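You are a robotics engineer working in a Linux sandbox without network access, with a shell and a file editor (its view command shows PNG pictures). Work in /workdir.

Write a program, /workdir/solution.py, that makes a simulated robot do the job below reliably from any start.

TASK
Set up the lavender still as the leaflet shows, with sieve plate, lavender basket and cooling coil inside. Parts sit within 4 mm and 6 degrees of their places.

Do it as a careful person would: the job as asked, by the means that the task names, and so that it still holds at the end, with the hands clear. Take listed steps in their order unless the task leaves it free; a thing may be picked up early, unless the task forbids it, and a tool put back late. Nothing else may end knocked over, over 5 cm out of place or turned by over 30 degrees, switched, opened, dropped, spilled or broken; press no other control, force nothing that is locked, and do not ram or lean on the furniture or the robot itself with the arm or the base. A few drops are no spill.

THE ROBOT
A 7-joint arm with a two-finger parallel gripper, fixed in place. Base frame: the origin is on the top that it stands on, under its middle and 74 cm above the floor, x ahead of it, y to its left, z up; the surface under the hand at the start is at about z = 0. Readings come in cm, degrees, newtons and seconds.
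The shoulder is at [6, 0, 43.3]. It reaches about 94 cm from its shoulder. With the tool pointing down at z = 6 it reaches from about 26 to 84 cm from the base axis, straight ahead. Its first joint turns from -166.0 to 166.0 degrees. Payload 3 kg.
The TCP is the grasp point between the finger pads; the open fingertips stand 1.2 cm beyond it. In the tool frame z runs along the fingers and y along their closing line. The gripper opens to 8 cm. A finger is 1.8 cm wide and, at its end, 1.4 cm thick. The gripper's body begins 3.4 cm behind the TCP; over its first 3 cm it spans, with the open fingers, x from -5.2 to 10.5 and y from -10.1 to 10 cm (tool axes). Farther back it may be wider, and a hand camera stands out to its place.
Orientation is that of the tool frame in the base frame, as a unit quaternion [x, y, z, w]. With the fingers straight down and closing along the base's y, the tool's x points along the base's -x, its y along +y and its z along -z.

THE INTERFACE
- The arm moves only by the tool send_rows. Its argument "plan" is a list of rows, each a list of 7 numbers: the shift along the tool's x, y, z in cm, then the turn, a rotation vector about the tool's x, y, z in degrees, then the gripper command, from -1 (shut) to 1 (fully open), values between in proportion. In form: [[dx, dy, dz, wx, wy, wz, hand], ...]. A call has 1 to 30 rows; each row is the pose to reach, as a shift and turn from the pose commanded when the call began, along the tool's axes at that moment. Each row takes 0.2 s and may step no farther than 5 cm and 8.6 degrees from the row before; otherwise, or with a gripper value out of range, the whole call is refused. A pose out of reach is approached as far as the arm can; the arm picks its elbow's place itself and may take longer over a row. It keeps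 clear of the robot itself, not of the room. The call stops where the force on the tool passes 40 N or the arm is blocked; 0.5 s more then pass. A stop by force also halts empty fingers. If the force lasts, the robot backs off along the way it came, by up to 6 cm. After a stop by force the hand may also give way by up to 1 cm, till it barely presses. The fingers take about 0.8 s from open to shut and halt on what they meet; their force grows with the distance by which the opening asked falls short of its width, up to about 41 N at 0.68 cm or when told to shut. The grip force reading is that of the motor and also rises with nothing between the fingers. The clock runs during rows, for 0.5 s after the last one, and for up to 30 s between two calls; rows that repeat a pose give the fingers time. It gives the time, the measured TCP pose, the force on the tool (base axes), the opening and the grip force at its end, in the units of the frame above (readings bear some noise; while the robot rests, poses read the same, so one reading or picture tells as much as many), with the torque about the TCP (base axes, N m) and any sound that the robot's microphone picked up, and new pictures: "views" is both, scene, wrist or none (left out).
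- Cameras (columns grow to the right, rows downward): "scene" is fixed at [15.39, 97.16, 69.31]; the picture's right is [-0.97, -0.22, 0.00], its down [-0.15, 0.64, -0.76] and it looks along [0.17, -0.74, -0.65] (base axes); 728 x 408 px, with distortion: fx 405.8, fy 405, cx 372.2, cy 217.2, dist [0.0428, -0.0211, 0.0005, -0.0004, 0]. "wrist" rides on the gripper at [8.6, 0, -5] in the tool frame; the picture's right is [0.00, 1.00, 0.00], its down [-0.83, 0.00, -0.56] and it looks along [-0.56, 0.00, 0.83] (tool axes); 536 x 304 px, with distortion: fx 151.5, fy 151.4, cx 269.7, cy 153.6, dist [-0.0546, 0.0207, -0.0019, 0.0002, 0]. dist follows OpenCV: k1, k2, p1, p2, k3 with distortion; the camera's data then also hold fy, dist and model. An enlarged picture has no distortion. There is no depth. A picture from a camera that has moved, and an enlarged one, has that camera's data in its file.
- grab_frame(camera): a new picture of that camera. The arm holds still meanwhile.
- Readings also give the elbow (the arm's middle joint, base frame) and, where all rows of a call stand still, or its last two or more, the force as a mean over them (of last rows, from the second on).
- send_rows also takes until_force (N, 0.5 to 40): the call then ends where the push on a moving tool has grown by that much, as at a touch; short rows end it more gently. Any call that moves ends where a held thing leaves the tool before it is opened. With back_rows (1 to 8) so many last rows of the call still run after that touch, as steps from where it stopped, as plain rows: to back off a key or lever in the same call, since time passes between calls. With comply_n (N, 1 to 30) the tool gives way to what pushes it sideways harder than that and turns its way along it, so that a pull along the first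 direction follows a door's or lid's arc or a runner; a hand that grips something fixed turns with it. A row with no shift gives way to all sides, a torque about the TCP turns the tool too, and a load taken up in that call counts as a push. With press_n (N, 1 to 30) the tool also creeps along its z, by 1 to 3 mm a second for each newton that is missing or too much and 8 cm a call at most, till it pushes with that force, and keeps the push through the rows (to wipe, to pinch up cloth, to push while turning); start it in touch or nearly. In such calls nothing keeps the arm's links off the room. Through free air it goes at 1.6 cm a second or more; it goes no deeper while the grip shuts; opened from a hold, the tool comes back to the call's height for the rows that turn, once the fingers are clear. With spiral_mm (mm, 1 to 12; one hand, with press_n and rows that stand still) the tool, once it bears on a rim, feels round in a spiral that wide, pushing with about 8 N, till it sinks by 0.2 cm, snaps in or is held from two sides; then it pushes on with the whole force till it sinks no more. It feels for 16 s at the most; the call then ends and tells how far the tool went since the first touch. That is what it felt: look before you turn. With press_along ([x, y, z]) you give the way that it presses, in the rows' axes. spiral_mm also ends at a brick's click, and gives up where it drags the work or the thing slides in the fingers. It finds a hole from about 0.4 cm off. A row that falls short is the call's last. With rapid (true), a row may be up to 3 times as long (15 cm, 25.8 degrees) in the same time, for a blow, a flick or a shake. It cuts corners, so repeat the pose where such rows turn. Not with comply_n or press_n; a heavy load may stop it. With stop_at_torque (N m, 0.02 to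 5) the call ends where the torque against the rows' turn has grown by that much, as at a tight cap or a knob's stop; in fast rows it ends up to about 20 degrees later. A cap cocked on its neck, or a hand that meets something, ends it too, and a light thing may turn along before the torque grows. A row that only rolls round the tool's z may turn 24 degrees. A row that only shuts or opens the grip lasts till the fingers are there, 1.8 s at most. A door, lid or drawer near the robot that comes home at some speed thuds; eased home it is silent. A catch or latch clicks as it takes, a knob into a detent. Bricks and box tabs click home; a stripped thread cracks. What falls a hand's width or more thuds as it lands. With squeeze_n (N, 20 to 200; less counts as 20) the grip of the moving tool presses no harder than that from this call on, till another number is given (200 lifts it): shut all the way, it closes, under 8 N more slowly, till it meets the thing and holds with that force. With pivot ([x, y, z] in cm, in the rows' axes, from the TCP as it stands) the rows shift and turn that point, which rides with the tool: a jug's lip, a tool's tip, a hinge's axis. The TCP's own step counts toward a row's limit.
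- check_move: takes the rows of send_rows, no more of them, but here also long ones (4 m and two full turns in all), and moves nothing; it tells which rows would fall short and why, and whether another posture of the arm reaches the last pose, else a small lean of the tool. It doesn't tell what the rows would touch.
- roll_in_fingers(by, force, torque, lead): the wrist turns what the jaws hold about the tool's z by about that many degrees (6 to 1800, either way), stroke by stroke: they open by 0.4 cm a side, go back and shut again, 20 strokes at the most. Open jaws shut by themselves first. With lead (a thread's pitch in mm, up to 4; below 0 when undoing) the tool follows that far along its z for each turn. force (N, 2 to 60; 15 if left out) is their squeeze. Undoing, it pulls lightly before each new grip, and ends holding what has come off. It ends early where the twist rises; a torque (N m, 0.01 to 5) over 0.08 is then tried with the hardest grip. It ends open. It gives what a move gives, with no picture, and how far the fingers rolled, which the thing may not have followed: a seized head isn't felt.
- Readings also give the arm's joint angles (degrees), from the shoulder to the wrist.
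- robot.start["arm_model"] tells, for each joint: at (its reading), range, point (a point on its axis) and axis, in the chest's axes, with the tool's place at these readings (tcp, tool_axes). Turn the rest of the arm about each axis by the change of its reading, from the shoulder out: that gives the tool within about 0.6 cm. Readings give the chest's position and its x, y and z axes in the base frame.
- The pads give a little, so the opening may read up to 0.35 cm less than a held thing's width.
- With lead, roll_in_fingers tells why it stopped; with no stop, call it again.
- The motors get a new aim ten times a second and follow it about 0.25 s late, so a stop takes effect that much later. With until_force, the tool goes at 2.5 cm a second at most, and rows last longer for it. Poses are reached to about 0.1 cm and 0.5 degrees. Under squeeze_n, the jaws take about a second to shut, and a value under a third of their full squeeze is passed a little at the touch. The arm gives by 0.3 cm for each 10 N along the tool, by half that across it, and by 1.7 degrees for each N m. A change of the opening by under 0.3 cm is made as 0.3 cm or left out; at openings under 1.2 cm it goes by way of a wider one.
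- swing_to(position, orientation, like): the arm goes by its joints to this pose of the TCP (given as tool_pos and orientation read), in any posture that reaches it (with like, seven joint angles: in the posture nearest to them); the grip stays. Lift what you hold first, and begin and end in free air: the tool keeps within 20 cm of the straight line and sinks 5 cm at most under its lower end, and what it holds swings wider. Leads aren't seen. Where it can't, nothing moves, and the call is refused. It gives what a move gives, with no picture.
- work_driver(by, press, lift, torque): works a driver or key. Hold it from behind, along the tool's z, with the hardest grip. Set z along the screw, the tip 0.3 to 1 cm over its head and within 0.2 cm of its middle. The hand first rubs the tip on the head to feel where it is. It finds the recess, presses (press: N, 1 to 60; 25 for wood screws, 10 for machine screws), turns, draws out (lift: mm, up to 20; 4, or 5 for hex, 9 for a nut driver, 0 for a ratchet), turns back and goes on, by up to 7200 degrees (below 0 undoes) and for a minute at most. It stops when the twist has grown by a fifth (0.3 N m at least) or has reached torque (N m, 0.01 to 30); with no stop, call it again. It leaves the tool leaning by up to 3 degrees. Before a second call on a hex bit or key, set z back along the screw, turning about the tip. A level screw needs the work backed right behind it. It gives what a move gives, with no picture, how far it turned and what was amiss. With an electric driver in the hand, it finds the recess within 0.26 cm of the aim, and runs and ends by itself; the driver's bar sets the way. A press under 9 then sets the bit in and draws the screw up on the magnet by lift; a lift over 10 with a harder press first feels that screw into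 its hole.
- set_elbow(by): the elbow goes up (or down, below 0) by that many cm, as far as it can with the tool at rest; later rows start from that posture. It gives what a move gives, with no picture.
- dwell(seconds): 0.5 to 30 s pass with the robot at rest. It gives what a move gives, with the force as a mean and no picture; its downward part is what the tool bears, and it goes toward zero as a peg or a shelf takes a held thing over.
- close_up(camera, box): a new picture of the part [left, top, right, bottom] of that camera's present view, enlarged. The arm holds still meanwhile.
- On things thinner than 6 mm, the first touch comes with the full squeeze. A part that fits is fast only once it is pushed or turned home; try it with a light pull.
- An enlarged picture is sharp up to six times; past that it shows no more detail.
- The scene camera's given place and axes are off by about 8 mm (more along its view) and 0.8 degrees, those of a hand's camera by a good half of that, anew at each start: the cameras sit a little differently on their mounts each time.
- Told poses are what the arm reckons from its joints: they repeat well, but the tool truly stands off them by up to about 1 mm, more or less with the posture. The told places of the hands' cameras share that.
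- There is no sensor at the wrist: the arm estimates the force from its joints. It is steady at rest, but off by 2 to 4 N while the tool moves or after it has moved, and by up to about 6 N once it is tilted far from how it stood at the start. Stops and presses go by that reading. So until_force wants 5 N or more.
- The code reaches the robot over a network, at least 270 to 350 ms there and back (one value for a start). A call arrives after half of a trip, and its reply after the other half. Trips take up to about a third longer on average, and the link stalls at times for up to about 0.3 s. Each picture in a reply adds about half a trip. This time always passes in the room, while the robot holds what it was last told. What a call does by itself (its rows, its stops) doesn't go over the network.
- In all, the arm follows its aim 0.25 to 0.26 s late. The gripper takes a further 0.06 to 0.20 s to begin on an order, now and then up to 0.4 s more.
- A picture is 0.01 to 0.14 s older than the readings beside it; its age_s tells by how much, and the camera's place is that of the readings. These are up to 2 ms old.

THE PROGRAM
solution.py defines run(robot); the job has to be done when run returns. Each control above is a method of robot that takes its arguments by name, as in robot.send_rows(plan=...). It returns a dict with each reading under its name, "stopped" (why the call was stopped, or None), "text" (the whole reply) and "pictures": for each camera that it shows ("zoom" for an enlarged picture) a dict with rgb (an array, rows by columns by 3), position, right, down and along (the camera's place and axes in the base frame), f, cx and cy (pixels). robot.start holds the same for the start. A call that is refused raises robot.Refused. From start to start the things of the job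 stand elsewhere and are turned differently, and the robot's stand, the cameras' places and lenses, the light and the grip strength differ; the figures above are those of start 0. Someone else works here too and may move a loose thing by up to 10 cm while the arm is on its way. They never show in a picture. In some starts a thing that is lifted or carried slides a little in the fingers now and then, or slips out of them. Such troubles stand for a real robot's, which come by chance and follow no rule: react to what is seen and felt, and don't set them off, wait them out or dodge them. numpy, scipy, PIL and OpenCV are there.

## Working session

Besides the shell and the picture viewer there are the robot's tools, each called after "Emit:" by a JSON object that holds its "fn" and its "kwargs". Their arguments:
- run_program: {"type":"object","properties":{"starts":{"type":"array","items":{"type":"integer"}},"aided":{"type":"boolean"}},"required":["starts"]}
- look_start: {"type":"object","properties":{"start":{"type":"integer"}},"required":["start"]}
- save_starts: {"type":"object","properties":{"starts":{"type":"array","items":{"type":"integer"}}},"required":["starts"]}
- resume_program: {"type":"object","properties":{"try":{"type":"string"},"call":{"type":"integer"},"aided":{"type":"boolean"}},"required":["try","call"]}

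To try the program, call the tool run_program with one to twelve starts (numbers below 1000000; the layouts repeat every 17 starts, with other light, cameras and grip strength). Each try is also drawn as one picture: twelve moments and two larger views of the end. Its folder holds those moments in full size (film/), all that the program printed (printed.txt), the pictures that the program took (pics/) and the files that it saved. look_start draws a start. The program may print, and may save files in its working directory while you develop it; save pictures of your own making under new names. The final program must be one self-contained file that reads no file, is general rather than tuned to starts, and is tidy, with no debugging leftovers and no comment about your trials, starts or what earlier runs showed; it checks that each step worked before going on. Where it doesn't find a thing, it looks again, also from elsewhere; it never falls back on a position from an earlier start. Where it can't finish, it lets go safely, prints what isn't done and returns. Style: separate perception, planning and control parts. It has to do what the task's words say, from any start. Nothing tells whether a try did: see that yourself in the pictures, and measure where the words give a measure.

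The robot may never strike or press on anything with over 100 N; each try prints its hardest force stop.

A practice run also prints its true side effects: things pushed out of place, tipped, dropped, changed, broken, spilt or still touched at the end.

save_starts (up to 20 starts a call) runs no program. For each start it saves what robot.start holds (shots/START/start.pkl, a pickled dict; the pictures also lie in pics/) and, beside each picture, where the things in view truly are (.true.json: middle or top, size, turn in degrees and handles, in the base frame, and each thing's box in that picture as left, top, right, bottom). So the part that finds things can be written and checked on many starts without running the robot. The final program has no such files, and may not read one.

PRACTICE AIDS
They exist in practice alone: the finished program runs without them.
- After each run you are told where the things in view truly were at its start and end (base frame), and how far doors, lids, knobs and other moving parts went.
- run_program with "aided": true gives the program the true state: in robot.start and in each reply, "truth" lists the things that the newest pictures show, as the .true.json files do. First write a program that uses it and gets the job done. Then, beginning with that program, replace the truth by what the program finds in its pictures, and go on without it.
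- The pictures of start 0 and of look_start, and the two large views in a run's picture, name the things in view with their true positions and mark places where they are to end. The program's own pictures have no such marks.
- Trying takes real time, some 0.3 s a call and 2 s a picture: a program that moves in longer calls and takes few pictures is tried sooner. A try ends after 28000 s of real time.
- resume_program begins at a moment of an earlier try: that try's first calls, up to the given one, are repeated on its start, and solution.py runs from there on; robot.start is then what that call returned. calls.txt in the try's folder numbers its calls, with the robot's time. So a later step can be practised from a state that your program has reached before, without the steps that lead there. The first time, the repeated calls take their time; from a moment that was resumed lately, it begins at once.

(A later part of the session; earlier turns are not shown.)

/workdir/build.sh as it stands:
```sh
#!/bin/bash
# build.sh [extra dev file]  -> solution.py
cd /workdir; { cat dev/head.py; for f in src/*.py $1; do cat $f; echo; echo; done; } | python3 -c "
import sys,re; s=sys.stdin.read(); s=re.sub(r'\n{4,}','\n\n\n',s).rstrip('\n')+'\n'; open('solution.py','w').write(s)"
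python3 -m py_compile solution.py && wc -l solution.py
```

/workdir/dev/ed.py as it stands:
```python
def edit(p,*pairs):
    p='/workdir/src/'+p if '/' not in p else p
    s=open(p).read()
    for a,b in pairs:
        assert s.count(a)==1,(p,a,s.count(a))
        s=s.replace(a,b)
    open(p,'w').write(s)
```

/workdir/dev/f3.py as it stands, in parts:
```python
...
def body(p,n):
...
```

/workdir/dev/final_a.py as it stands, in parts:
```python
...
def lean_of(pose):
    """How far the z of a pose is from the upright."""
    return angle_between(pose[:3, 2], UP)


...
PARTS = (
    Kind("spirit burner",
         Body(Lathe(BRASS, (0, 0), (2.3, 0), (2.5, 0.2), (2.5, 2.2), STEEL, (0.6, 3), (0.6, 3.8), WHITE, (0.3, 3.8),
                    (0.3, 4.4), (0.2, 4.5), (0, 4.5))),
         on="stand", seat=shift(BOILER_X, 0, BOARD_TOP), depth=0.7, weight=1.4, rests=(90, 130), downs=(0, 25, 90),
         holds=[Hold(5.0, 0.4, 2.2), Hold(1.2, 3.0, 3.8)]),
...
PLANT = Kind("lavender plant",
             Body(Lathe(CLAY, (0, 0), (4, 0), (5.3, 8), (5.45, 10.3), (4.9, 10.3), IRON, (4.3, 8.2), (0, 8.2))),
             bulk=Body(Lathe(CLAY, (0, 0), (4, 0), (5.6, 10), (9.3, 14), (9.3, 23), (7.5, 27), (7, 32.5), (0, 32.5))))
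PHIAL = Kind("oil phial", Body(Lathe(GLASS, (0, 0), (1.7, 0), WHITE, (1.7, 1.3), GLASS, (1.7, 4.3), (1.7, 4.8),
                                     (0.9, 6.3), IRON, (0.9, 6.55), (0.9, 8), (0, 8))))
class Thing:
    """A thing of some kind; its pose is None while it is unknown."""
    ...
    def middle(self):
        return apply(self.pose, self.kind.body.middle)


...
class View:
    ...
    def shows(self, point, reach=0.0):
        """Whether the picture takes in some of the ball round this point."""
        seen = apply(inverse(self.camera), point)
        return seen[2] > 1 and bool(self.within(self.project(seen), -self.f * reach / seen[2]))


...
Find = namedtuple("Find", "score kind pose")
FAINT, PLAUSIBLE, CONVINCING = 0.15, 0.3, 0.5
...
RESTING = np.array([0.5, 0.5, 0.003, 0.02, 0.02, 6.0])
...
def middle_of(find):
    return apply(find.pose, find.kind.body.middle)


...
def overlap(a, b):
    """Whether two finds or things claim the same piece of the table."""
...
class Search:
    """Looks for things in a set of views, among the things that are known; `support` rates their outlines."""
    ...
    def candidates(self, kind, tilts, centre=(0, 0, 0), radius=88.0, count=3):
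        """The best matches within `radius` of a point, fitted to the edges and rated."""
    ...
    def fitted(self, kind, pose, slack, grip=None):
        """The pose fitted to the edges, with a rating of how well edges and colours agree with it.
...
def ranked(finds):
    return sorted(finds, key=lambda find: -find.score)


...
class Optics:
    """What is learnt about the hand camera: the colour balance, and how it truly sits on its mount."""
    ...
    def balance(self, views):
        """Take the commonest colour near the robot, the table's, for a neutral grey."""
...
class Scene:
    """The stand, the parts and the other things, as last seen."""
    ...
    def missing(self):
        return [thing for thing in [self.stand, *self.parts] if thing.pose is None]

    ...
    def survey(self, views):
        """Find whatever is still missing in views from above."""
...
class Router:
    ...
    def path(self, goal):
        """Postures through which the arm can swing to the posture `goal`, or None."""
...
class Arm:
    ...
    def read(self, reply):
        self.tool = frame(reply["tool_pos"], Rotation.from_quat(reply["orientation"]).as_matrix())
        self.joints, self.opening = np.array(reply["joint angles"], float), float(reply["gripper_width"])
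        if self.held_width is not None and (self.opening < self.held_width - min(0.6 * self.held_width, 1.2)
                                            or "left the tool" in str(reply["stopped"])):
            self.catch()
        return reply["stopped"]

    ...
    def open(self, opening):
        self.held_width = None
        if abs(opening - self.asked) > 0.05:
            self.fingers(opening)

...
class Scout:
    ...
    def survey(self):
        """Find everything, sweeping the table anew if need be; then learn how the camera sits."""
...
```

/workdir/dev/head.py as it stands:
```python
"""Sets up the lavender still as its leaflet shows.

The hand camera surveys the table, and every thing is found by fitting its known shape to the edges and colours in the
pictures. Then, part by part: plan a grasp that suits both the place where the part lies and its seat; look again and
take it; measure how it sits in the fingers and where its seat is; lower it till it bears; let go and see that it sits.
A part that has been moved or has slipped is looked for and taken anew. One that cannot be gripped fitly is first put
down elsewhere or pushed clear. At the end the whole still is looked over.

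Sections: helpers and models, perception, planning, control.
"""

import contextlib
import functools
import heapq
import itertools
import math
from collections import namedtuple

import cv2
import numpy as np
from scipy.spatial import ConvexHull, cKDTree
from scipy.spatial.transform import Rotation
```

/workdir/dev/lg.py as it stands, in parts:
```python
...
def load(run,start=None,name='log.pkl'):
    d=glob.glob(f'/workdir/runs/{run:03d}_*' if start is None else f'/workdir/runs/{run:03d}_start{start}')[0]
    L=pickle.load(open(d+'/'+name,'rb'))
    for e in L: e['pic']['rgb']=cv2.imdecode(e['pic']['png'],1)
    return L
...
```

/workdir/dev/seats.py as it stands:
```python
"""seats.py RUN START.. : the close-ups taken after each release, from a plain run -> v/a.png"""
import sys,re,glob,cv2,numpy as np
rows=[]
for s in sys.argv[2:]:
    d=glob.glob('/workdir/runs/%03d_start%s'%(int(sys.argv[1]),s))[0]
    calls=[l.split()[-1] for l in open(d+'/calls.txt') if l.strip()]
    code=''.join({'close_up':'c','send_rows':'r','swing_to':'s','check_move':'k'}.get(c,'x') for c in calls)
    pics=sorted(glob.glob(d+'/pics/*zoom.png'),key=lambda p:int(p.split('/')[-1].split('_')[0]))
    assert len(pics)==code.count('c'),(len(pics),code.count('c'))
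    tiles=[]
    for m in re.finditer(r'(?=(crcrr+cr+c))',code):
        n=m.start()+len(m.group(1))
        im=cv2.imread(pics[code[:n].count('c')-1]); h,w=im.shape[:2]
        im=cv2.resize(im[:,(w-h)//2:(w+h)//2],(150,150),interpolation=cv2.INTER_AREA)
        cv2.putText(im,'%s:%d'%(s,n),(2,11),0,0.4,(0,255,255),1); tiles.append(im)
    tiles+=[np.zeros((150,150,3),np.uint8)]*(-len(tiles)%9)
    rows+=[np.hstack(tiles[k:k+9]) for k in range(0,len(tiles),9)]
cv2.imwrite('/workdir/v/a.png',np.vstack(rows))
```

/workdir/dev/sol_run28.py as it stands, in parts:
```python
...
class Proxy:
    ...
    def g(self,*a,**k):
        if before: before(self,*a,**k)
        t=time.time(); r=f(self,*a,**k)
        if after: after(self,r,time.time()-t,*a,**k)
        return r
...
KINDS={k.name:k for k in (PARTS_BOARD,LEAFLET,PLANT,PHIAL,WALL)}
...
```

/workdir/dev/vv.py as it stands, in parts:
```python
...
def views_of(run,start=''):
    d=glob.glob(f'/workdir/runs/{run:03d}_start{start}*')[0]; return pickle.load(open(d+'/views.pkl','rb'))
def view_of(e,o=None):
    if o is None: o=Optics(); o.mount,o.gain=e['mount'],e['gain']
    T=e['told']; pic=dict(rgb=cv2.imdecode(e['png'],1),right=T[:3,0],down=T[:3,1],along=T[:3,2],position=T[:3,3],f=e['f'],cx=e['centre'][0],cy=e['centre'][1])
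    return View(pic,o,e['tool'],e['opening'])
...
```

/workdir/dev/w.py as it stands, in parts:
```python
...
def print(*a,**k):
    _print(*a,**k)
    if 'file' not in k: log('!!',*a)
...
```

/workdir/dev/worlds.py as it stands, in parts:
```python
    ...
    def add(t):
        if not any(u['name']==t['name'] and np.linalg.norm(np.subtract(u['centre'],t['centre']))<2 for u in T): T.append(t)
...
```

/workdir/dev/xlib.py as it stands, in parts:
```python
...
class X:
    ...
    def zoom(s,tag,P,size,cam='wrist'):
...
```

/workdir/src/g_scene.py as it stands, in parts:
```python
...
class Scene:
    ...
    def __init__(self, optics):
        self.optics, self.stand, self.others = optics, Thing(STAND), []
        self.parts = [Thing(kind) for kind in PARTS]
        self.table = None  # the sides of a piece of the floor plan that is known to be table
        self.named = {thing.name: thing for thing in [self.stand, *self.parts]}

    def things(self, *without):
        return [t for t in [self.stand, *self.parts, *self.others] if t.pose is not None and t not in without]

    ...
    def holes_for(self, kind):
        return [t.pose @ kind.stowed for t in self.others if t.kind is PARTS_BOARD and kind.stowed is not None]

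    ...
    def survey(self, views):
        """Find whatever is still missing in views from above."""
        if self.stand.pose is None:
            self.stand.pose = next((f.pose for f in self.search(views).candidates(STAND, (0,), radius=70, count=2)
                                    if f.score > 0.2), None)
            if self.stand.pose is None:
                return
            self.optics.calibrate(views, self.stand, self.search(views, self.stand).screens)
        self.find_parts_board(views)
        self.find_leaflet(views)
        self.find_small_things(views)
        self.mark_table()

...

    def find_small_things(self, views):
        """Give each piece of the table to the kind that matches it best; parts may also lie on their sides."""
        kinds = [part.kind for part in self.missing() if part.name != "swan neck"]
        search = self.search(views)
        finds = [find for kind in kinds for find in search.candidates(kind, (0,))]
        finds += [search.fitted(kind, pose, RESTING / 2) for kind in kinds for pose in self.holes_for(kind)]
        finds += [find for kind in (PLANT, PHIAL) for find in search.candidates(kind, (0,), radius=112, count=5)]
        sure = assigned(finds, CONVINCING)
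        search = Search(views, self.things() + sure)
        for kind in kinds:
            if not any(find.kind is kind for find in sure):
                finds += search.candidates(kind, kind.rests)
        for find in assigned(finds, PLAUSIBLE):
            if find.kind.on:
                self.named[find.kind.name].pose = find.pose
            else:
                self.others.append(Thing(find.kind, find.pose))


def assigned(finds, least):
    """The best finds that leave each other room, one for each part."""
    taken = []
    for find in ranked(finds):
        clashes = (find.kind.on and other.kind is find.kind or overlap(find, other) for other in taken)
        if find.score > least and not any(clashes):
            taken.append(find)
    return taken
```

View /workdir/runs/038_start209/film.png

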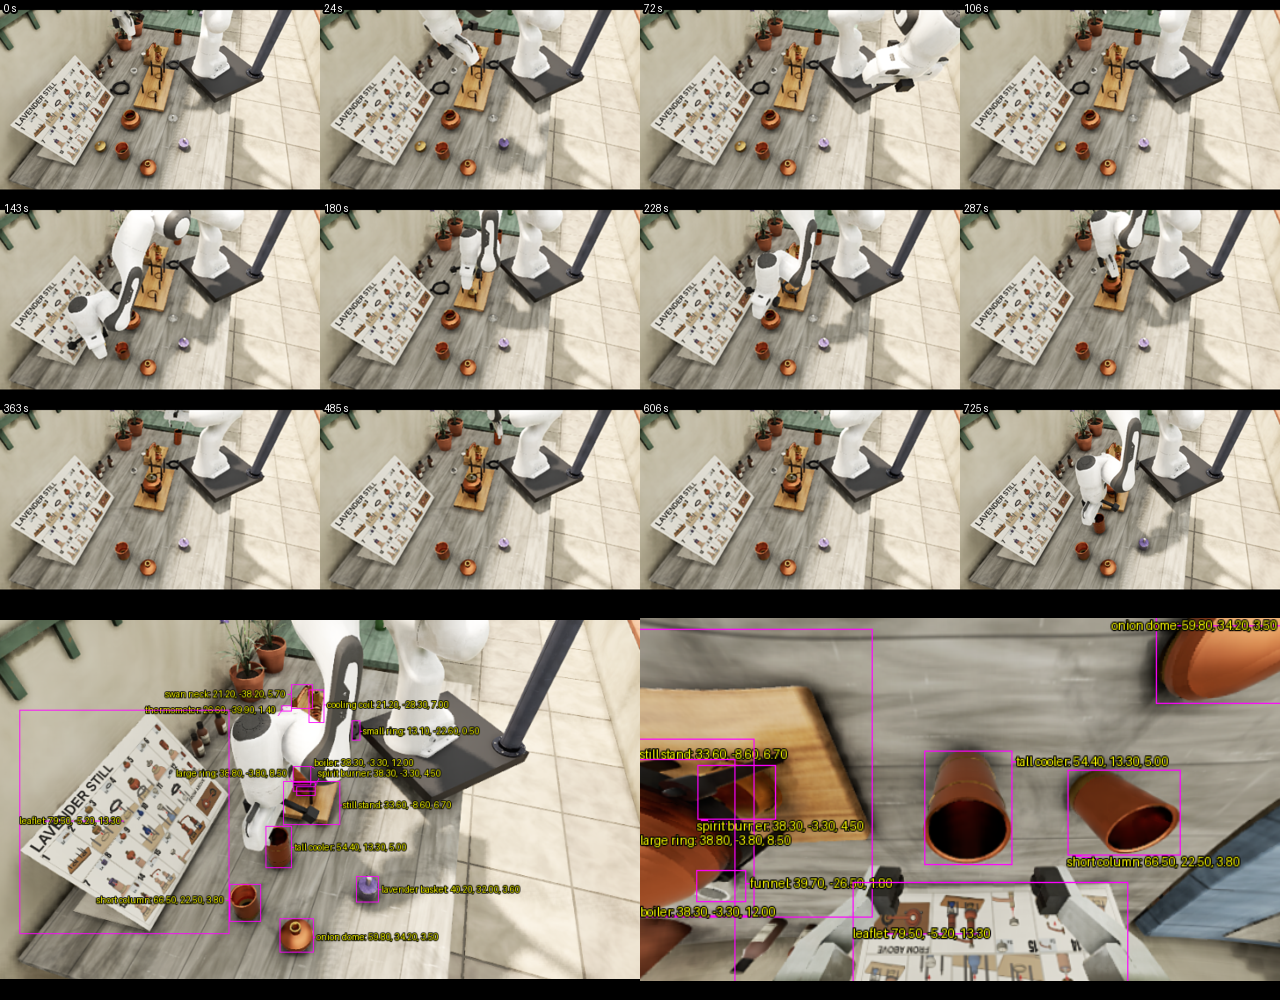

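```bash
cd /workdir; python3 - <<'E'
import glob,json,numpy as np
d='/workdir/runs/038_start209'
calls=[l.split() for l in open(d+'/calls.txt') if l.strip()]
pics=sorted(glob.glob(d+'/pics/*zoom.json'),key=lambda p:int(p.split('/')[-1].split('_')[0]))
k=0
for c in calls:
    if c[-1]=='close_up':
        j=json.load(open(pics[k])); k+=1
        if 150<int(c[0])<300:
            p=np.array(j['position']); a=np.array(j['along']); g=p-a*(p[2]-4)/a[2]
            print(c[0],c[1],pics[k-1].split('/')[-1][:3],p.round(),'->',g[:2].round(),'f',j['f'])
E
cat dev/vv.py
```

```text
151 248.0 177 [31. -4. 23.] -> [40. -3.] f 193.1
153 251.6 179 [31. -4. 22.] -> [39. -3.] f 193.1
156 255.6 183 [31. -4. 25.] -> [41. -3.] f 193.1
158 257.9 185 [31. -5. 27.] -> [42. -3.] f 309.4
162 266.2 189 [30. 11. 21.] -> [36. 16.] f 147.2
163 266.7 190 [30. 11. 21.] -> [36. 16.] f 438.6
166 272.2 194 [30. 10. 11.] -> [33. 13.] f 253.3
172 278.9 200 [30. 10. 11.] -> [33. 12.] f 213.7
175 284.6 203 [31. -2. 26.] -> [42. -4.] f 234.9
180 289.4 209 [31. -2. 25.] -> [41. -4.] f 237.1
183 291.4 212 [31. -2. 25.] -> [40. -4.] f 233.5
185 295.9 214 [31. -2. 23.] -> [39. -3.] f 215.4
188 300.2 217 [31. -2. 27.] -> [41. -4.] f 214.9
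190 301.9 219 [31. -2. 28.] -> [41. -4.] f 299.3
195 310.4 225 [  0. -35.  20.] -> [ -3. -43.] f 147.2
196 310.9 226 [  0. -35.  20.] -> [ -3. -43.] f 350.9
199 316.8 229 [  7. -43.  25.] -> [ -8. -42.] f 370.2
201 319.7 231 [  3. -35.  25.] -> [ -5. -47.] f 372.0
204 324.9 235 [-12. -42.  25.] -> [  2. -43.] f 370.2
207 337.4 238 [-10. -43.  21.] -> [ -2. -43.] f 147.2
208 337.9 239 [-10. -43.  21.] -> [ -2. -43.] f 375.7
211 342.2 243 [-11. -43.  15.] -> [ -5. -43.] f 231.5
217 351.7 249 [-10. -39.  21.] -> [ -2. -43.] f 147.2
218 352.2 250 [-10. -39.  21.] -> [ -2. -43.] f 375.7
221 358.6 253 [ -1. -46.  24.] -> [  4. -42.] f 147.2
222 359.2 254 [ -1. -46.  24.] -> [  4. -42.] f 450.3
225 364.8 258 [  3. -37.  20.] -> [ -2. -43.] f 147.2
226 365.2 259 [  3. -37.  20.] -> [ -2. -43.] f 350.9
229 370.9 262 [  7. -43.  25.] -> [ -7. -42.] f 370.2
231 373.7 264 [  3. -35.  25.] -> [ -5. -47.] f 372.0
234 379.0 267 [-11. -42.  25.] -> [  3. -43.] f 370.2
237 391.7 271 [-10. -45.  21.] -> [ -2. -42.] f 147.2
238 392.3 272 [-10. -45.  21.] -> [ -2. -42.] f 375.7
241 396.6 275 [-10. -45.  15.] -> [ -5. -43.] f 232.2
247 406.5 281 [-10. -40.  21.] -> [ -2. -43.] f 147.2
248 407.0 282 [-10. -40.  21.] -> [ -2. -43.] f 375.7
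252 415.1 287 [  7. -43.  24.] -> [ -7. -42.] f 370.2
254 417.9 289 [  2. -35.  24.] -> [ -5. -46.] f 368.3
257 423.2 292 [-12. -42.  24.] -> [  2. -43.] f 372.0
260 438.9 296 [ 12. -44.  38.] -> [-11. -42.] f 253.0
262 441.8 298 [  6. -30.  38.] -> [ -7. -49.] f 253.0
265 447.5 301 [-18. -42.  38.] -> [  5. -43.] f 253.0
268 458.2 304 [  6. -43.  25.] -> [ -8. -42.] f 370.2
270 461.1 307 [  2. -35.  25.] -> [ -6. -47.] f 370.2
273 466.4 310 [-12. -42.  25.] -> [  2. -43.] f 370.2
276 479.4 313 [-10. -40.  21.] -> [ -2. -43.] f 147.2
277 479.9 314 [-10. -40.  21.] -> [ -2. -43.] f 377.4
280 483.9 317 [-10. -40.  15.] -> [ -5. -42.] f 232.8
287 494.3 325 [ -9. -38.  21.] -> [ -2. -43.] f 147.2
288 494.8 326 [ -9. -38.  21.] -> [ -2. -43.] f 377.4
291 498.9 329 [ -9. -38.  15.] -> [ -5. -41.] f 233.5
297 508.7 335 [ -7. -36.  21.] -> [ -3. -43.] f 147.2
298 509.2 336 [ -7. -36.  21.] -> [ -3. -43.] f 375.5
from worlds import *
KINDS['wall']=WALL
def views_of(run,start=''):
    d=glob.glob(f'/workdir/runs/{run:03d}_start{start}*')[0]; return pickle.load(open(d+'/views.pkl','rb'))
def view_of(e,o=None):
    if o is None: o=Optics(); o.mount,o.gain=e['mount'],e['gain']
    T=e['told']; pic=dict(rgb=cv2.imdecode(e['png'],1),right=T[:3,0],down=T[:3,1],along=T[:3,2],position=T[:3,3],f=e['f'],cx=e['centre'][0],cy=e['centre'][1])
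    return View(pic,o,e['tool'],e['opening'])
def scene_of(snap,o=None):
    sc=Scene(o or Optics())
    for n,p,*seated in snap:
        if n in sc.named: sc.named[n].pose=p; sc.named[n].seated=bool(seated and seated[0])
        else: sc.others.append(Thing(KINDS[n],p))
    return sc
def draw(e,names,key='after',s=2):
    v=view_of(e); sc=scene_of(e[key]); outs=[]
    for t in sc.things():
        if any(n in t.name for n in names) and v.shows(t.middle,t.kind.body.reach):
            outs.append(Outline(v,v.camera,t.kind.body,t.pose,screens_before(v,t.middle,t.kind.body.reach,sc.search([v],t).screens)).match(2))
    return overlay(v,outs,s)
if __name__=='__main__':
    run,start=(sys.argv[1].split(':')+[''])[:2]; V={e['n']:e for e in views_of(int(run),start)}
    ns=[int(x) for x in sys.argv[3:]]; names=sys.argv[2].split(',')
    mont([draw(V[n],names) for n in ns],2 if len(ns)>1 else 1,'/workdir/v/a.png',1 if len(ns)<2 else 0.62,ns)
```

```bash
cd /workdir && echo "UNTIL='spirit burner'" > dev/cfg.py && ./build.sh dev/w.py; cat dev/sv.py; cat dev/worlds.py; cat dev/d3.py
```

```text
2741 solution.py
from vv import *
import resource
V=views_of(int(sys.argv[1]),sys.argv[2]); o=Optics(); sc=Scene(o)
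views=[view_of(e,o) for e in V if e['n']<34 and abs(e['f']/V[0]['f']-1)<.01]; V=None
print(len(views),resource.getrusage(0).ru_maxrss//1024,'MB'); t=time.time()
o.balance(views); sc.survey(views)
print('%.0fs'%(time.time()-t),[t.name for t in sc.missing()],len(sc.others))
T={}
for e in views_of(int(sys.argv[1]),sys.argv[2])[:18]:
    for u in e['truth']: T[u['name']]=u['centre']
print([(p.name,p.middle.round()) for p in sc.parts if p.pose is not None and np.linalg.norm(p.middle-T.get(p.name,0))>1.5])
from common import *
import glob
def rundir(s): return glob.glob(f'/workdir/runs/01[12]_start{s}')[0]
def survey(s):
    L=pickle.load(open(rundir(s)+'/log.pkl','rb'))
    for e in L: e['pic']['rgb']=cv2.imdecode(e['pic']['png'],1)
    return L
def truths(s):
    T=[]
    def add(t):
        if not any(u['name']==t['name'] and np.linalg.norm(np.subtract(u['centre'],t['centre']))<2 for u in T): T.append(t)
    for e in pickle.load(open(rundir(s)+'/log.pkl','rb')):
        for t in e['truth'] or []: add(t)
    for d in glob.glob('/workdir/shots/*'):
        if int(os.path.basename(d))%17==s:
            for f in glob.glob(d+'/pics/*.true.json')+glob.glob(d+'/*.true.json'):
                j=json.load(open(f)); j=j if isinstance(j,list) else j.get('things',j)
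                for t in j:
                    if t['name'] in ('lavender plant','oil phial','leaflet','parts board'): add(t)
    return T
if __name__=='__main__':
  for s in range(17):
    T=truths(s)
    print(s,[(t['name'][:9],t['centre'][:2],t['yaw']) for t in T if t['name'] in ('lavender plant','leaflet')],[(t['name'],t['centre'],t['yaw'],t['tilt'],t['size']) for t in T if t['tilt']>3])
KINDS={k.name:k for k in (STAND,*PARTS,PARTS_BOARD,LEAFLET,PLANT,PHIAL)}
def pose_of(t):
    """model pose from a truth entry (upright things only)"""
    c=np.array(t['centre'],float); k=KINDS[t['name']]; z0=t['foot_top_z'][0]
    T=frame([c[0],c[1],0])@turn(z=t['yaw'])
    if t['tilt']>3: return None
    if 'ring' in k.name: return T@shift(y=-0.7,z=z0)
    if k.name=='swan neck': return T@shift(x=-8,z=z0)
    if k.name=='parts board': return T@shift(x=-8,y=3.5)
    if k.name in('leaflet','still stand','lavender plant'): return T
    return T@shift(z=z0)
KINDS['still stand']=STAND
from worlds import *
def detect(s):
    o=Optics(); V=[mkview(e,o) for e in survey(s)]; T=truths(s)
    t0=time.time(); o.balance(V); sc=Scene(o); sc.survey(V); dt=time.time()-t0
    out=[]; errs=[]
    for t in sc.things():
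        if t.kind is WALL: continue
        tr=[u for u in T if KINDS[u['name']] is t.kind]
        e=min([np.linalg.norm(t.middle[:2]-u['centre'][:2]) for u in tr]+[99]) if t.kind is not LEAFLET else min([np.linalg.norm(t.pose[:2,3]-u['centre'][:2]) for u in tr]+[99])
        sc_=sc.search(V,t).fitted(t.kind,t.pose,RESTING/100,(2,)).score
        if t.kind.on and e<(1.9 if "ring" in t.name else 1.0): errs.append((round(float(sc_),2),t.name[:10]))
        else: out.append('%s(%.0f,%.0f|%.0f) s%.2f e%.1f'%(t.name[-7:],*t.middle[:2],heading(t.pose[:3,0]),sc_,e))
    print(s,'%.0fs'%dt,'MISSING' if sc.missing() else '',[t.name for t in sc.missing()],len(errs),sorted(errs)[:2],'; '.join(out),flush=True)
    pickle.dump(dict(things=[(t.name,t.pose) for t in sc.things()],gain=o.gain,mount=o.mount),open(f'/workdir/dev/w{s}.pkl','wb'))
if __name__=='__main__':
    for s in map(int,sys.argv[1:]): detect(s)
```

Emit:
{"fn": "run_program", "kwargs": {"starts": [209], "aided": true}}

```text
start 209: the program ran to its end; ended at 169 s after 98 calls; force stops 0; side effects: none; picture: runs/039_start209/film.png
truly, at the start (base frame, cm): still stand middle [33.6, -8.6, 6.7], turned -131.0 degrees; spirit burner middle [74.6, 13.6, 2.3], turned -84.0 degrees; large ring middle [51.4, -19.2, 0.5], turned 138.0 degrees; boiler middle [56.5, 7.5, 3.9], turned -114.0 degrees; sieve plate middle [36.0, 15.4, 1.2], turned -39.0 degrees; short column middle [66.5, 22.5, 3.8], turned -58.0 degrees; lavender basket middle [40.2, 32.0, 3.6], turned -28.0 degrees; onion dome middle [59.8, 34.2, 3.5], turned 25.0 degrees; funnel middle [39.7, -26.5, 1.8], turned 101.0 degrees; small ring middle [13.1, -22.6, 0.5], turned -127.0 degrees; tall cooler middle [-3.0, -42.7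, 5.0], turned 131.0 degrees; cooling coil middle [21.2, -28.3, 7.0], turned -135.0 degrees; swan neck middle [21.2, -38.2, 5.7], turned -135.0 degrees; thermometer middle [26.6, -39.9, 1.4], turned -107.0 degrees; oil phial middle [49.9, -41.4, 4.0], turned -115.0 degrees; oil phial middle [56.6, -38.9, 4.0], turned -149.0 degrees
truly, at the end (base frame, cm): still stand middle [33.6, -8.6, 6.7], turned -131.0 degrees; spirit burner middle [74.6, 13.6, 2.3], turned -84.0 degrees; large ring middle [51.4, -19.2, 0.5], turned 138.0 degrees; boiler middle [56.5, 7.5, 3.9], turned -114.0 degrees; sieve plate middle [36.0, 15.4, 1.2], turned -39.0 degrees; short column middle [66.5, 22.5, 3.8], turned -58.0 degrees; lavender basket middle [40.2, 32.0, 3.6], turned -28.0 degrees; onion dome middle [59.8, 34.2, 3.5], turned 25.0 degrees; blue flask middle [1.3, -15.7, 2.6], turned -129.0 degrees; funnel middle [39.7, -26.5, 1.8], turned 101.0 degrees; small ring middle [13.1, -22.6, 0.5], turned -127.0 degrees; tall cooler middle [-3.0, -42.7, 5.0], turned 131.0 degrees; cooling coil middle [21.2, -28.3, 7.0], turned -135.0 degrees; swan neck middle [21.2, -38.2, 5.7], turned -135.0 degrees; thermometer middle [26.6, -39.9, 1.4], turned -107.0 degrees; parts board middle [18.7, -35.7, 2.9], turned -135.0 degrees
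```

```bash
cd /workdir && cp dev/final_a.py solution.py && : > dev/cfg.py; head -30 runs/039_start209/log.txt | cut -c1-150; cat dev/common.py | head -40; cd dev; cat > sv2.py <<'E'
"""sv2.py RUN START : replay the first sweep of a survey, with the finds that compete"""
from vv import *
import common
V=views_of(int(sys.argv[1]),sys.argv[2]); o=Optics(); sc=Scene(o)
first=[e for e in V if e['n']<34 and abs(e['f']/V[0]['f']-1)<.01]
views=[view_of(e,o) for e in first]
G=Scene.survey.__globals__; f=G['assigned']
def spy(finds,least):
    r=f(finds,least)
    print('least',least)
    for x in ranked(finds):
        if x.score>0.2 and x.kind.on: print('  ','*' if any(x is y for y in r) else ' ',x.kind.name,'%.2f'%x.score,middle_of(x).round(1),'%.0f'%lean_of(x.pose))
    return r
G['assigned']=spy
o.balance(views); sc.survey(views); print([t.name for t in sc.missing()])
E
OMP_NUM_THREADS=1 python3 sv2.py 39 209
```

```text
  31   63s   posture off [-10.5   -0.01  10.2   -0.06   0.9    0.17  -0.9 ]
  97  138s   posture off [ 9.29  0.06 -9.38 -0.13 -0.31  0.31  0.3 ]
  98  147s survey mount [-0.33 -0.38  0.62] [-0.19  0.32 -0.5 ] missing ['tall cooler']
  98  147s      stand [33.71 -8.48  6.7 ] err[0.11 0.12 0.  ] tilt 0.0/0 yaw-0.2
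  98  147s      spirit burner [74.52 13.8   2.25] err[-0.08  0.2  -0.05] tilt 0.0/0
  98  147s      large ring [ 51.74 -17.78   0.5 ] err[0.34 1.42 0.  ] tilt 0.0/0 yaw0.3
  98  147s      boiler [56.54  7.6   3.9 ] err[ 0.04  0.1  -0.  ] tilt 0.0/0
  98  147s      sieve plate [35.97 15.56  1.2 ] err[-0.03  0.16 -0.  ] tilt 0.0/0
  98  147s      short column [ -2.65 -42.73   3.75] err[-69.15 -65.23  -0.05] tilt 0.0/0
  98  147s      lavender basket [40.11 32.05  3.55] err[-0.09  0.05 -0.05] tilt 0.0/0
  98  147s      onion dome [59.77 34.27  3.5 ] err[-0.03  0.07 -0.  ] tilt 0.0/0
  98  147s      blue flask [  1.44 -15.76   2.6 ] err[ 0.14 -0.06 -0.  ] tilt 0.0/0
  98  147s      funnel [ 39.84 -26.33   1.8 ] err[0.14 0.17 0.  ] tilt 0.0/0
  98  147s      small ring [ 12.77 -21.5    0.5 ] err[-0.33  1.1  -0.  ] tilt 0.0/0 yaw0.7
  98  147s      cooling coil [ 21.39 -28.16   7.  ] err[0.19 0.14 0.  ] tilt 0.0/0
  98  147s      swan neck [ 21.41 -38.03   5.65] err[ 0.21  0.17 -0.05] tilt 0.0/0 yaw0.2
  98  147s      thermometer [ 26.84 -39.73   1.4 ] err[0.24 0.17 0.  ] tilt 0.0/0 yaw107.0
  98  147s      parts board [ 18.94 -35.6    2.9 ] err[0.24 0.1  0.  ] tilt 0.0/0 yaw0.3
  98  147s      leaflet [78.2  -3.56 13.24] err[-1.3   1.64 -0.06] tilt 0.0/0 yaw0.2
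  98  147s      wall [ 58.64 -40.59  34.9 ] -
  98  147s      oil phial [ 56.72 -38.67   4.  ] err[-3.08 -4.37 -0.  ] tilt 0.0/0
  98  147s      oil phial [ 59.83 -34.11   4.  ] err[ 0.03  0.19 -0.  ] tilt 0.0/0
  98  147s      oil phial [ 49.99 -41.21   4.  ] err[-9.81 -6.91 -0.  ] tilt 0.0/0
  98  147s      lavender plant [ 18.62 -69.13   5.15] err[-15.48 -13.13 -10.75] tilt 0.0/0
  98  147s      lavender plant [ 33.34 -55.81   5.15] err[ -0.76   0.19 -10.75] tilt 0.0/0
import os,sys,pickle,time,json; sys.path.insert(0,'/workdir/dev')
exec(open('/workdir/dev/head.py').read())
for _f in sorted(f[:-3] for f in os.listdir('/workdir/src')): exec(open(f'/workdir/src/{_f}.py').read())
from lg import load,bgr,mont
np.set_printoptions(precision=2,suppress=True,linewidth=170)
def overlay(view,outs,s=2,crop=True):
    im=cv2.resize(view.rgb[:,:,::-1],None,fx=s,fy=s,interpolation=cv2.INTER_CUBIC)
    for o in outs:
        for p,k in zip(o.pixels,o.support()):
            x,y=((p+.5)*s-.5).round().astype(int); im[max(y-(s>1),0):y+1,max(x-(s>1),0):x+1]=(0,255,0) if k>.3 else (255,0,255)
    return im
class Opt:
    def __init__(s): s.mount=np.eye(4); s.gain=np.ones(3)
def mkview(e,o=None): return View(e['pic'],o or Opt(),frame(e['p'],e['R']),e['w'])
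def truthof(L):
    T={}
    for e in L:
        for t in e['truth'] or []: T.setdefault(t['name'],t)
    return T
least 0.5
   * sieve plate 0.85 [36.1 15.4  1.2] 0
   * thermometer 0.84 [ 26.6 -39.9   1.4] 0
   * cooling coil 0.81 [ 21.2 -28.3   7. ] 0
   * funnel 0.78 [ 39.7 -26.5   1.8] 0
   * small ring 0.73 [ 12.7 -21.6   0.5] 0
   * spirit burner 0.70 [74.6 13.5  2.2] 0
   * onion dome 0.70 [59.9 34.   3.5] 0
   * boiler 0.70 [56.6  7.4  3.9] 0
   * large ring 0.67 [ 51.6 -18.1   0.5] 0
   * lavender basket 0.61 [40.3 31.9  3.5] 0
     lavender basket 0.61 [40.3 31.9  3.5] 0
     thermometer 0.60 [ 39.9 -26.4   1.4] 0
   * short column 0.58 [ -2.8 -42.7   3.8] 0
   * blue flask 0.55 [  1.4 -15.7   2.6] 0
     short column 0.54 [66.4 22.2  3.7] 0
     tall cooler 0.52 [ -2.8 -42.6   5. ] 0
     sieve plate 0.51 [ 40.7 -27.1   1.2] 0
     funnel 0.44 [ 26.7 -39.9   1.8] 0
     funnel 0.40 [36.4 14.3  1.8] 0
     short column 0.40 [56.8  7.5  3.8] 0
     tall cooler 0.36 [55.4  6.3  5. ] 0
     onion dome 0.36 [56.   8.8  3.5] 0
     sieve plate 0.33 [ 27.  -40.9   1.2] 0
     small ring 0.32 [ 57.4 -39.2   0.5] 0
     thermometer 0.32 [ 12.9 -23.2   1.4] 0
     onion dome 0.32 [ -3.  -43.2   3.5] 0
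     large ring 0.29 [ 14.  -20.9   0.5] 0
     small ring 0.28 [ 52.2 -18.    0.5] 0
     large ring 0.26 [ 57.9 -40.7   0.5] 0
     tall cooler 0.26 [65.1 21.9  5. ] 0
     spirit burner 0.26 [59.4 35.   2.3] 0
     cooling coil 0.24 [ 15.  -68.8   7. ] 0
     cooling coil 0.22 [53.2  7.5  7. ] 0
     spirit burner 0.22 [55.1  9.3  2.2] 0
     cooling coil 0.20 [ 30.1 -55.2   7. ] 0
least 0.3
   * sieve plate 0.85 [36.1 15.4  1.2] 0
   * thermometer 0.84 [ 26.6 -39.9   1.4] 0
   * cooling coil 0.81 [ 21.2 -28.3   7. ] 0
   * funnel 0.78 [ 39.7 -26.5   1.8] 0
   * small ring 0.73 [ 12.7 -21.6   0.5] 0
   * spirit burner 0.70 [74.6 13.5  2.2] 0
   * onion dome 0.70 [59.9 34.   3.5] 0
   * boiler 0.70 [56.6  7.4  3.9] 0
   * large ring 0.67 [ 51.6 -18.1   0.5] 0
   * lavender basket 0.61 [40.3 31.9  3.5] 0
     lavender basket 0.61 [40.3 31.9  3.5] 0
     thermometer 0.60 [ 39.9 -26.4   1.4] 0
   * short column 0.58 [ -2.8 -42.7   3.8] 0
   * blue flask 0.55 [  1.4 -15.7   2.6] 0
     short column 0.54 [66.4 22.2  3.7] 0
     tall cooler 0.52 [ -2.8 -42.6   5. ] 0
     sieve plate 0.51 [ 40.7 -27.1   1.2] 0
     funnel 0.44 [ 26.7 -39.9   1.8] 0
     funnel 0.40 [36.4 14.3  1.8] 0
     short column 0.40 [56.8  7.5  3.8] 0
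     tall cooler 0.36 [55.4  6.3  5. ] 0
     onion dome 0.36 [56.   8.8  3.5] 0
     sieve plate 0.33 [ 27.  -40.9   1.2] 0
     small ring 0.32 [ 57.4 -39.2   0.5] 0
     thermometer 0.32 [ 12.9 -23.2   1.4] 0
     onion dome 0.32 [ -3.  -43.2   3.5] 0
     large ring 0.29 [ 14.  -20.9   0.5] 0
     tall cooler 0.28 [ 18.6 -68.    2.9] 90
     small ring 0.28 [ 52.2 -18.    0.5] 0
     tall cooler 0.28 [65.6 22.   5. ] 180
     large ring 0.26 [ 57.9 -40.7   0.5] 0
     tall cooler 0.26 [65.1 21.9  5. ] 0
     spirit burner 0.26 [59.4 35.   2.3] 0
     cooling coil 0.24 [ 15.  -68.8   7. ] 0
     cooling coil 0.22 [53.2  7.5  7. ] 0
     spirit burner 0.22 [55.1  9.3  2.2] 0
     tall cooler 0.21 [68.7 22.7  2.9] 90
     cooling coil 0.20 [ 30.1 -55.2   7. ] 0
['tall cooler']
```

```bash
cd /workdir
mkdir -p dev/finds && cd dev && cat > sv3.py <<'E'
"""sv3.py first step : replay the first sweep of the logged runs; keeps the finds that competed"""
from vv import *
dirs=sorted(d for d in glob.glob('/workdir/runs/0*') if int(d.split('/')[-1][:3])>=24 and os.path.exists(d+'/views.pkl'))[::-1]
G=Scene.survey.__globals__; f=G['assigned']; got=[]
def spy(finds,least):
    got.append([(x.score,x.kind.name,x.pose) for x in finds]); return f(finds,least)
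G['assigned']=spy
for d in dirs[int(sys.argv[1])::int(sys.argv[2])]:
    out='finds/'+d.split('/')[-1]+'.pkl'
    if os.path.exists(out): continue
    try:
        V=pickle.load(open(d+'/views.pkl','rb'))
        first=[e for e in V if e['n']<34 and abs(e['f']/V[0]['f']-1)<.01]; V=None
        if len(first)<12: continue
        T={u['name']:u['centre'] for e in first for u in e['truth']}
        o=Optics(); sc=Scene(o); views=[view_of(e,o) for e in first]; got.clear()
        o.balance(views); sc.survey(views)
        pickle.dump(dict(finds=got[-1],truth=T),open(out,'wb'))
        print(d[-12:],[t.name for t in sc.missing()],[(p.name,p.middle.round()) for p in sc.parts if p.pose is not None and p.name in T and np.linalg.norm(p.middle-T[p.name])>2.5],flush=True)
    except Exception as e: print(d,repr(e)[:80],flush=True)
E
(OMP_NUM_THREADS=1 nohup python3 sv3.py 0 2 > sv3a.txt 2>&1 &) ; (OMP_NUM_THREADS=1 nohup python3 sv3.py 1 2 > sv3b.txt 2>&1 &); sleep 560; cat sv3a.txt sv3b.txt
```

```text
039_start209 ['tall cooler'] [('short column', array([ -3., -43.,   4.]))]
034_start169 [] []
034_start166 [] []
034_start164 [] []
033_start161 [] []
033_start158 [] []
033_start154 [] [('funnel', array([49., 17.,  1.]))]
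032_start145 [] []
032_start139 [] []
032_start136 [] []
031_start128 [] []
031_start123 [] []
031_start119 [] []
/028_start51 [] []
/028_start43 [] []
/028_start22 [] []
/028_start20 [] []
034_start173 [] []
034_start168 [] []
034_start165 [] []
033_start163 [] []
033_start159 [] []
033_start157 [] []
032_start150 [] []
032_start143 [] []
032_start138 [] []
031_start131 [] []
031_start125 [] []
031_start121 [] []
030_start107 [] []
/028_start44 [] []
/028_start31 [] []
```

```bash
cd /workdir/dev; pgrep -af sv3.py; for i in $(seq 50); do pgrep -f sv3.py >/dev/null || break; sleep 10; done; cat sv3a.txt sv3b.txt | grep -v '\[\] \[\]'; ls finds | wc -l; cat > sv4.py <<'E'
"""sv4.py : margins between true and false finds in the collected surveys"""
from vv import *
import collections
rows=collections.defaultdict(list); true=collections.defaultdict(list)
for p in sorted(glob.glob('finds/*.pkl')):
    D=pickle.load(open(p,'rb')); T=D['truth']; F=[Find(s,KINDS[n],P) for s,n,P in D['finds']]
    def at(x): return next((n for n,c in T.items() if n in [k.name for k in PARTS] and math.dist(c[:2],middle_of(x)[:2])<2.5),'nothing')
    own={}
    for x in ranked(F):
        if x.kind.on and at(x)==x.kind.name: own.setdefault(x.kind.name,x.score)
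    for n,s in own.items(): true[n].append(s)
    seen=set()
    for x in ranked(F):
        if x.kind.on and at(x)!=x.kind.name and (x.kind.name,at(x)) not in seen:
            seen.add((x.kind.name,at(x))); rows[x.kind.name,at(x)].append((x.score,own.get(x.kind.name,0),own.get(at(x),0),p[6:-4]))
for n,v in true.items(): print('%-16s n %d true min %.2f p10 %.2f median %.2f'%(n,len(v),min(v),np.percentile(v,10),np.median(v)))
for k,v in rows.items():
    v=sorted(v,key=lambda r:max(r[1],r[2])-r[0])
    if max(r[0] for r in v)>0.42: print(k,len(v),'max %.2f'%max(r[0] for r in v),['%.2f/%.2f/%.2f %s'%r for r in v[:3]])
E
OMP_NUM_THREADS=1 python3 sv4.py
```

```text
039_start209 ['tall cooler'] [('short column', array([ -3., -43.,   4.]))]
033_start154 [] [('funnel', array([49., 17.,  1.]))]
50
sieve plate      n 50 true min 0.73 p10 0.80 median 0.85
thermometer      n 50 true min 0.64 p10 0.77 median 0.83
funnel           n 49 true min 0.52 p10 0.74 median 0.81
small ring       n 50 true min 0.61 p10 0.64 median 0.72
large ring       n 50 true min 0.52 p10 0.65 median 0.71
cooling coil     n 50 true min 0.48 p10 0.64 median 0.69
blue flask       n 50 true min 0.47 p10 0.53 median 0.59
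onion dome       n 50 true min 0.49 p10 0.65 median 0.76
boiler           n 50 true min 0.57 p10 0.67 median 0.73
spirit burner    n 50 true min 0.55 p10 0.59 median 0.65
tall cooler      n 50 true min 0.43 p10 0.49 median 0.55
short column     n 50 true min 0.47 p10 0.52 median 0.60
lavender basket  n 50 true min 0.52 p10 0.56 median 0.62
('thermometer', 'funnel') 47 max 0.74 ['0.72/0.81/0.81 031_start131', '0.64/0.69/0.74 031_start125', '0.74/0.83/0.85 028_start51']
('funnel', 'sieve plate') 25 max 0.66 ['0.66/0.00/0.80 033_start154', '0.66/0.85/0.87 034_start166', '0.62/0.80/0.87 034_start164']
('sieve plate', 'funnel') 45 max 0.57 ['0.57/0.81/0.74 034_start169', '0.47/0.73/0.74 031_start125', '0.50/0.81/0.77 033_start163']
('funnel', 'thermometer') 50 max 0.54 ['0.44/0.52/0.72 028_start18', '0.46/0.77/0.76 034_start168', '0.47/0.79/0.73 026_start25']
('short column', 'tall cooler') 49 max 0.59 ['0.58/0.54/0.52 039_start209', '0.51/0.54/0.53 030_start107', '0.47/0.48/0.50 034_start168']
('sieve plate', 'small ring') 16 max 0.46 ['0.43/0.73/0.65 031_start125', '0.46/0.80/0.76 033_start154', '0.40/0.84/0.72 026_start17']
('spirit burner', 'onion dome') 48 max 0.42 ['0.31/0.56/0.49 031_start125', '0.39/0.55/0.64 032_start138', '0.36/0.60/0.63 025_start11']
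('thermometer', 'small ring') 40 max 0.47 ['0.47/0.64/0.64 028_start43', '0.36/0.72/0.73 028_start18', '0.47/0.84/0.76 033_start154']
('thermometer', 'nothing') 50 max 0.69 ['0.69/0.86/0.00 033_start158', '0.37/0.78/0.00 024_start12', '0.34/0.81/0.00 034_start165']
('funnel', 'nothing') 49 max 0.46 ['0.40/0.00/0.00 033_start154', '0.46/0.78/0.00 031_start121', '0.43/0.78/0.00 032_start138']
('sieve plate', 'thermometer') 26 max 0.48 ['0.47/0.87/0.85 026_start24', '0.48/0.88/0.88 024_start6', '0.41/0.81/0.64 028_start43']
('tall cooler', 'boiler') 42 max 0.43 ['0.32/0.54/0.57 032_start150', '0.33/0.47/0.59 031_start125', '0.41/0.57/0.71 033_start158']
('short column', 'boiler') 35 max 0.49 ['0.37/0.52/0.59 031_start125', '0.35/0.47/0.57 032_start150', '0.46/0.67/0.71 033_start158']
('onion dome', 'nothing') 27 max 0.46 ['0.36/0.49/0.00 031_start125', '0.46/0.68/0.00 031_start128', '0.38/0.67/0.00 028_start43']
('thermometer', 'sieve plate') 8 max 0.67 ['0.67/0.84/0.80 033_start154', '0.65/0.81/0.85 031_start131', '0.64/0.80/0.86 032_start139']
('sieve plate', 'nothing') 10 max 0.63 ['0.63/0.80/0.00 028_start18', '0.54/0.86/0.00 033_start158', '0.50/0.86/0.00 026_start25']
```

```bash
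cd /workdir/dev && cat > sv5.py <<'E'
"""sv5.py : ways of assigning, on the collected surveys; also with one part hidden"""
from vv import *
from scipy.optimize import linear_sum_assignment
G=Scene.survey.__globals__; greedy=G['assigned']; _ov=overlap; memo={}
def ov(a,b):
    k=id(a),id(b)
    if k not in memo: memo[k]=math.dist(middle_of(a)[:2],middle_of(b)[:2])<a.kind.body.reach+b.kind.body.reach and _ov(a,b)
    return memo[k]
G['overlap']=ov
def joint(worth):
    def f(finds,least):
        leaders,claims=[],{}
        for x in ranked([x for x in finds if x.score>least]):
            spot=next((k for k,l in enumerate(leaders) if ov(x,l)),len(leaders))
            if spot==len(leaders): leaders.append(x)
            claims.setdefault((spot,PARTS.index(x.kind) if x.kind.on else len(PARTS)+spot),x)
        W=np.zeros((len(leaders),len(PARTS)+len(leaders)))
        for c,x in claims.items(): W[c]=worth(x.score)
        return [claims[c] for c in zip(*linear_sum_assignment(W,maximize=True)) if c in claims]
    return f
ways=dict(greedy=greedy,sq=joint(lambda s:s*s),cube=joint(lambda s:s**3),p4=joint(lambda s:s**4),off=joint(lambda s:s-0.29))
tot={w:[0,0,0,[]] for w in ways}; names=[k.name for k in PARTS]
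for p in sorted(glob.glob('finds/*.pkl')):
    D=pickle.load(open(p,'rb')); T=D['truth']; F=[Find(s,KINDS[n],P) for s,n,P in D['finds']]; memo.clear()
    at={id(x):min([(math.dist(c[:2],middle_of(x)[:2]),n) for n,c in T.items() if n in names]+[(2.5,'nothing')])[1] for x in F}
    for hidden in [None]+[n for n in names if n!='swan neck']:
        sub=[x for x in F if at[id(x)]!=hidden]
        for w,f in ways.items():
            R=f(sub,PLAUSIBLE); right={x.kind.name for x in R if at[id(x)]==x.kind.name}
            lost=[n for n in {x.kind.name for x in sub if at[id(x)]==x.kind.name and x.score>PLAUSIBLE} if n not in right]
            tot[w][hidden is not None]+=bool(lost)
            tot[w][2]+=hidden is None and any(ov(a,b) for a,b in itertools.combinations(R,2))
            if lost: tot[w][3].append((hidden and hidden[-6:],lost[0][-6:]))
import collections
for w,t in tot.items(): print(w,'all in view wrong',t[0],'| one hidden wrong',t[1],'| overlaps',t[2],dict(collections.Counter(t[3])))
E
OMP_NUM_THREADS=1 timeout 570 python3 sv5.py
```

```text
greedy all in view wrong 1 | one hidden wrong 15 | overlaps 0 {('column', 'cooler'): 2, (' plate', 'funnel'): 1, ('ometer', 'funnel'): 1, (None, 'cooler'): 1, ('burner', 'cooler'): 1, ('e ring', 'cooler'): 1, ('boiler', 'cooler'): 1, (' plate', 'cooler'): 1, ('basket', 'cooler'): 1, ('n dome', 'cooler'): 1, (' flask', 'cooler'): 1, ('funnel', 'cooler'): 1, ('l ring', 'cooler'): 1, ('g coil', 'cooler'): 1, ('ometer', 'cooler'): 1}
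sq all in view wrong 0 | one hidden wrong 4 | overlaps 0 {('column', 'cooler'): 2, (' plate', 'funnel'): 1, ('ometer', 'funnel'): 1}
cube all in view wrong 0 | one hidden wrong 4 | overlaps 0 {('column', 'cooler'): 2, (' plate', 'funnel'): 1, ('ometer', 'funnel'): 1}
p4 all in view wrong 0 | one hidden wrong 4 | overlaps 0 {('column', 'cooler'): 2, (' plate', 'funnel'): 1, ('ometer', 'funnel'): 1}
off all in view wrong 0 | one hidden wrong 4 | overlaps 0 {('column', 'cooler'): 2, (' plate', 'funnel'): 1, ('ometer', 'funnel'): 1}
```

```bash
cd /workdir/dev && python3 - <<'E'
from ed import edit
edit('/workdir/dev/head.py',("from scipy.spatial import ConvexHull","from scipy.optimize import linear_sum_assignment\nfrom scipy.spatial import ConvexHull"))
s=open('/workdir/src/g_scene.py').read()
i=s.index("    def find_small_things(self, views):")
s=s[:i]+'''    def find_small_things(self, views):
        """Share the table out anew among all the matches so far; parts may also lie on their sides."""
        kinds = [kind for kind in PARTS if kind.name != "swan neck"]
        self.others = [thing for thing in self.others if thing.kind not in (PLANT, PHIAL)]
        for kind in kinds:
            self.named[kind.name].pose = None
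        search, finds = self.search(views), self.matches
        finds += [find for kind in kinds for find in search.candidates(kind, (0,))]
        finds += [search.fitted(kind, pose, RESTING / 2) for kind in kinds for pose in self.holes_for(kind)]
        finds += [find for kind in (PLANT, PHIAL) for find in search.candidates(kind, (0,), radius=112, count=5)]
        sure = assigned(finds, CONVINCING)
        search = Search(views, self.things() + sure)
        for kind in kinds:
            if not any(find.kind is kind for find in sure):
                finds += search.candidates(kind, kind.rests)
        for find in assigned(finds, PLAUSIBLE):
            if find.kind.on:
                self.named[find.kind.name].pose = find.pose
            else:
                self.others.append(Thing(find.kind, find.pose))


def assigned(finds, least):
    """One find for each spot of the table, and one at most for each part, such that together they rate the highest.

    Parts that look alike are thus told apart even where one of them fits the other's picture better than its own."""
    spots, claims = [], {}
    for find in ranked([find for find in finds if find.score > least]):
        spot = next((k for k, other in enumerate(spots) if overlap(find, other)), len(spots))
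        if spot == len(spots):
            spots.append(find)
        claims.setdefault((spot, PARTS.index(find.kind) if find.kind.on else len(PARTS) + spot), find)
    worth = np.zeros((len(spots), len(PARTS) + len(spots)))
    for claim, find in claims.items():
        worth[claim] = find.score ** 2
    return [claims[claim] for claim in zip(*linear_sum_assignment(worth, maximize=True)) if claim in claims]
'''
open('/workdir/src/g_scene.py','w').write(s)
edit('g_scene.py',("        self.named = {thing.name","        self.matches = []  # the finds of small things in the survey, true or false\n        self.named = {thing.name"),
('"""Find whatever is still missing in views from above."""','"""Find the things in views from above."""'))
E
cat > sv6.py <<'E'
"""sv6.py : 39:209's sweeps in turn; 'hide' drops the views of the column from the first"""
from vv import *
import resource
V=views_of(39,'209'); o=Optics(); sc=Scene(o)
S=[e for e in V if e['n']<92 and abs(e['f']/V[0]['f']-1)<.01]; V=None
T={u['name']:u['centre'] for e in S for u in e['truth']}; views=[]
for k in range(0,len(S),17):
    new=[view_of(e,o) for e in S[k:k+17]]
    if k==0 and 'hide' in sys.argv: new=[v for v in new if not v.shows(np.array(T['short column']),3)]
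    views+=new; t=time.time(); o.balance(views); sc.survey(views)
    print(len(views),'%.0fs'%(time.time()-t),resource.getrusage(0).ru_maxrss//1024,'MB missing',[t.name for t in sc.missing()],'wrong',[(p.name,p.middle.round()) for p in sc.parts if p.pose is not None and np.linalg.norm(p.middle-T[p.name])>2.5],[t.name[-5:] for t in sc.others],flush=True)
print(assigned([],0.3))
E
(OMP_NUM_THREADS=1 python3 sv6.py hide > h.txt 2>&1 &); OMP_NUM_THREADS=1 timeout 500 python3 sv6.py; sleep 15; echo hidden; cat h.txt
```

```text
17 25s 319 MB missing [] wrong [] ['board', 'aflet', 'wall', 'phial', 'phial', 'phial', 'plant', 'plant']
34 18s 492 MB missing [] wrong [] ['board', 'aflet', 'wall', 'phial', 'phial', 'phial', 'plant', 'plant']
51 22s 661 MB missing [] wrong [] ['board', 'aflet', 'wall', 'phial', 'phial', 'phial', 'plant', 'plant']
[]
hidden
12 36s 266 MB missing ['onion dome', 'tall cooler'] wrong [('short column', array([ -3., -43.,   4.]))] ['board', 'aflet', 'wall', 'phial', 'phial', 'phial', 'plant', 'plant']
29 17s 440 MB missing [] wrong [] ['board', 'aflet', 'wall', 'phial', 'phial', 'phial', 'plant', 'plant']
46 20s 610 MB missing [] wrong [] ['board', 'aflet', 'wall', 'phial', 'phial', 'phial', 'plant', 'plant']
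[]
```

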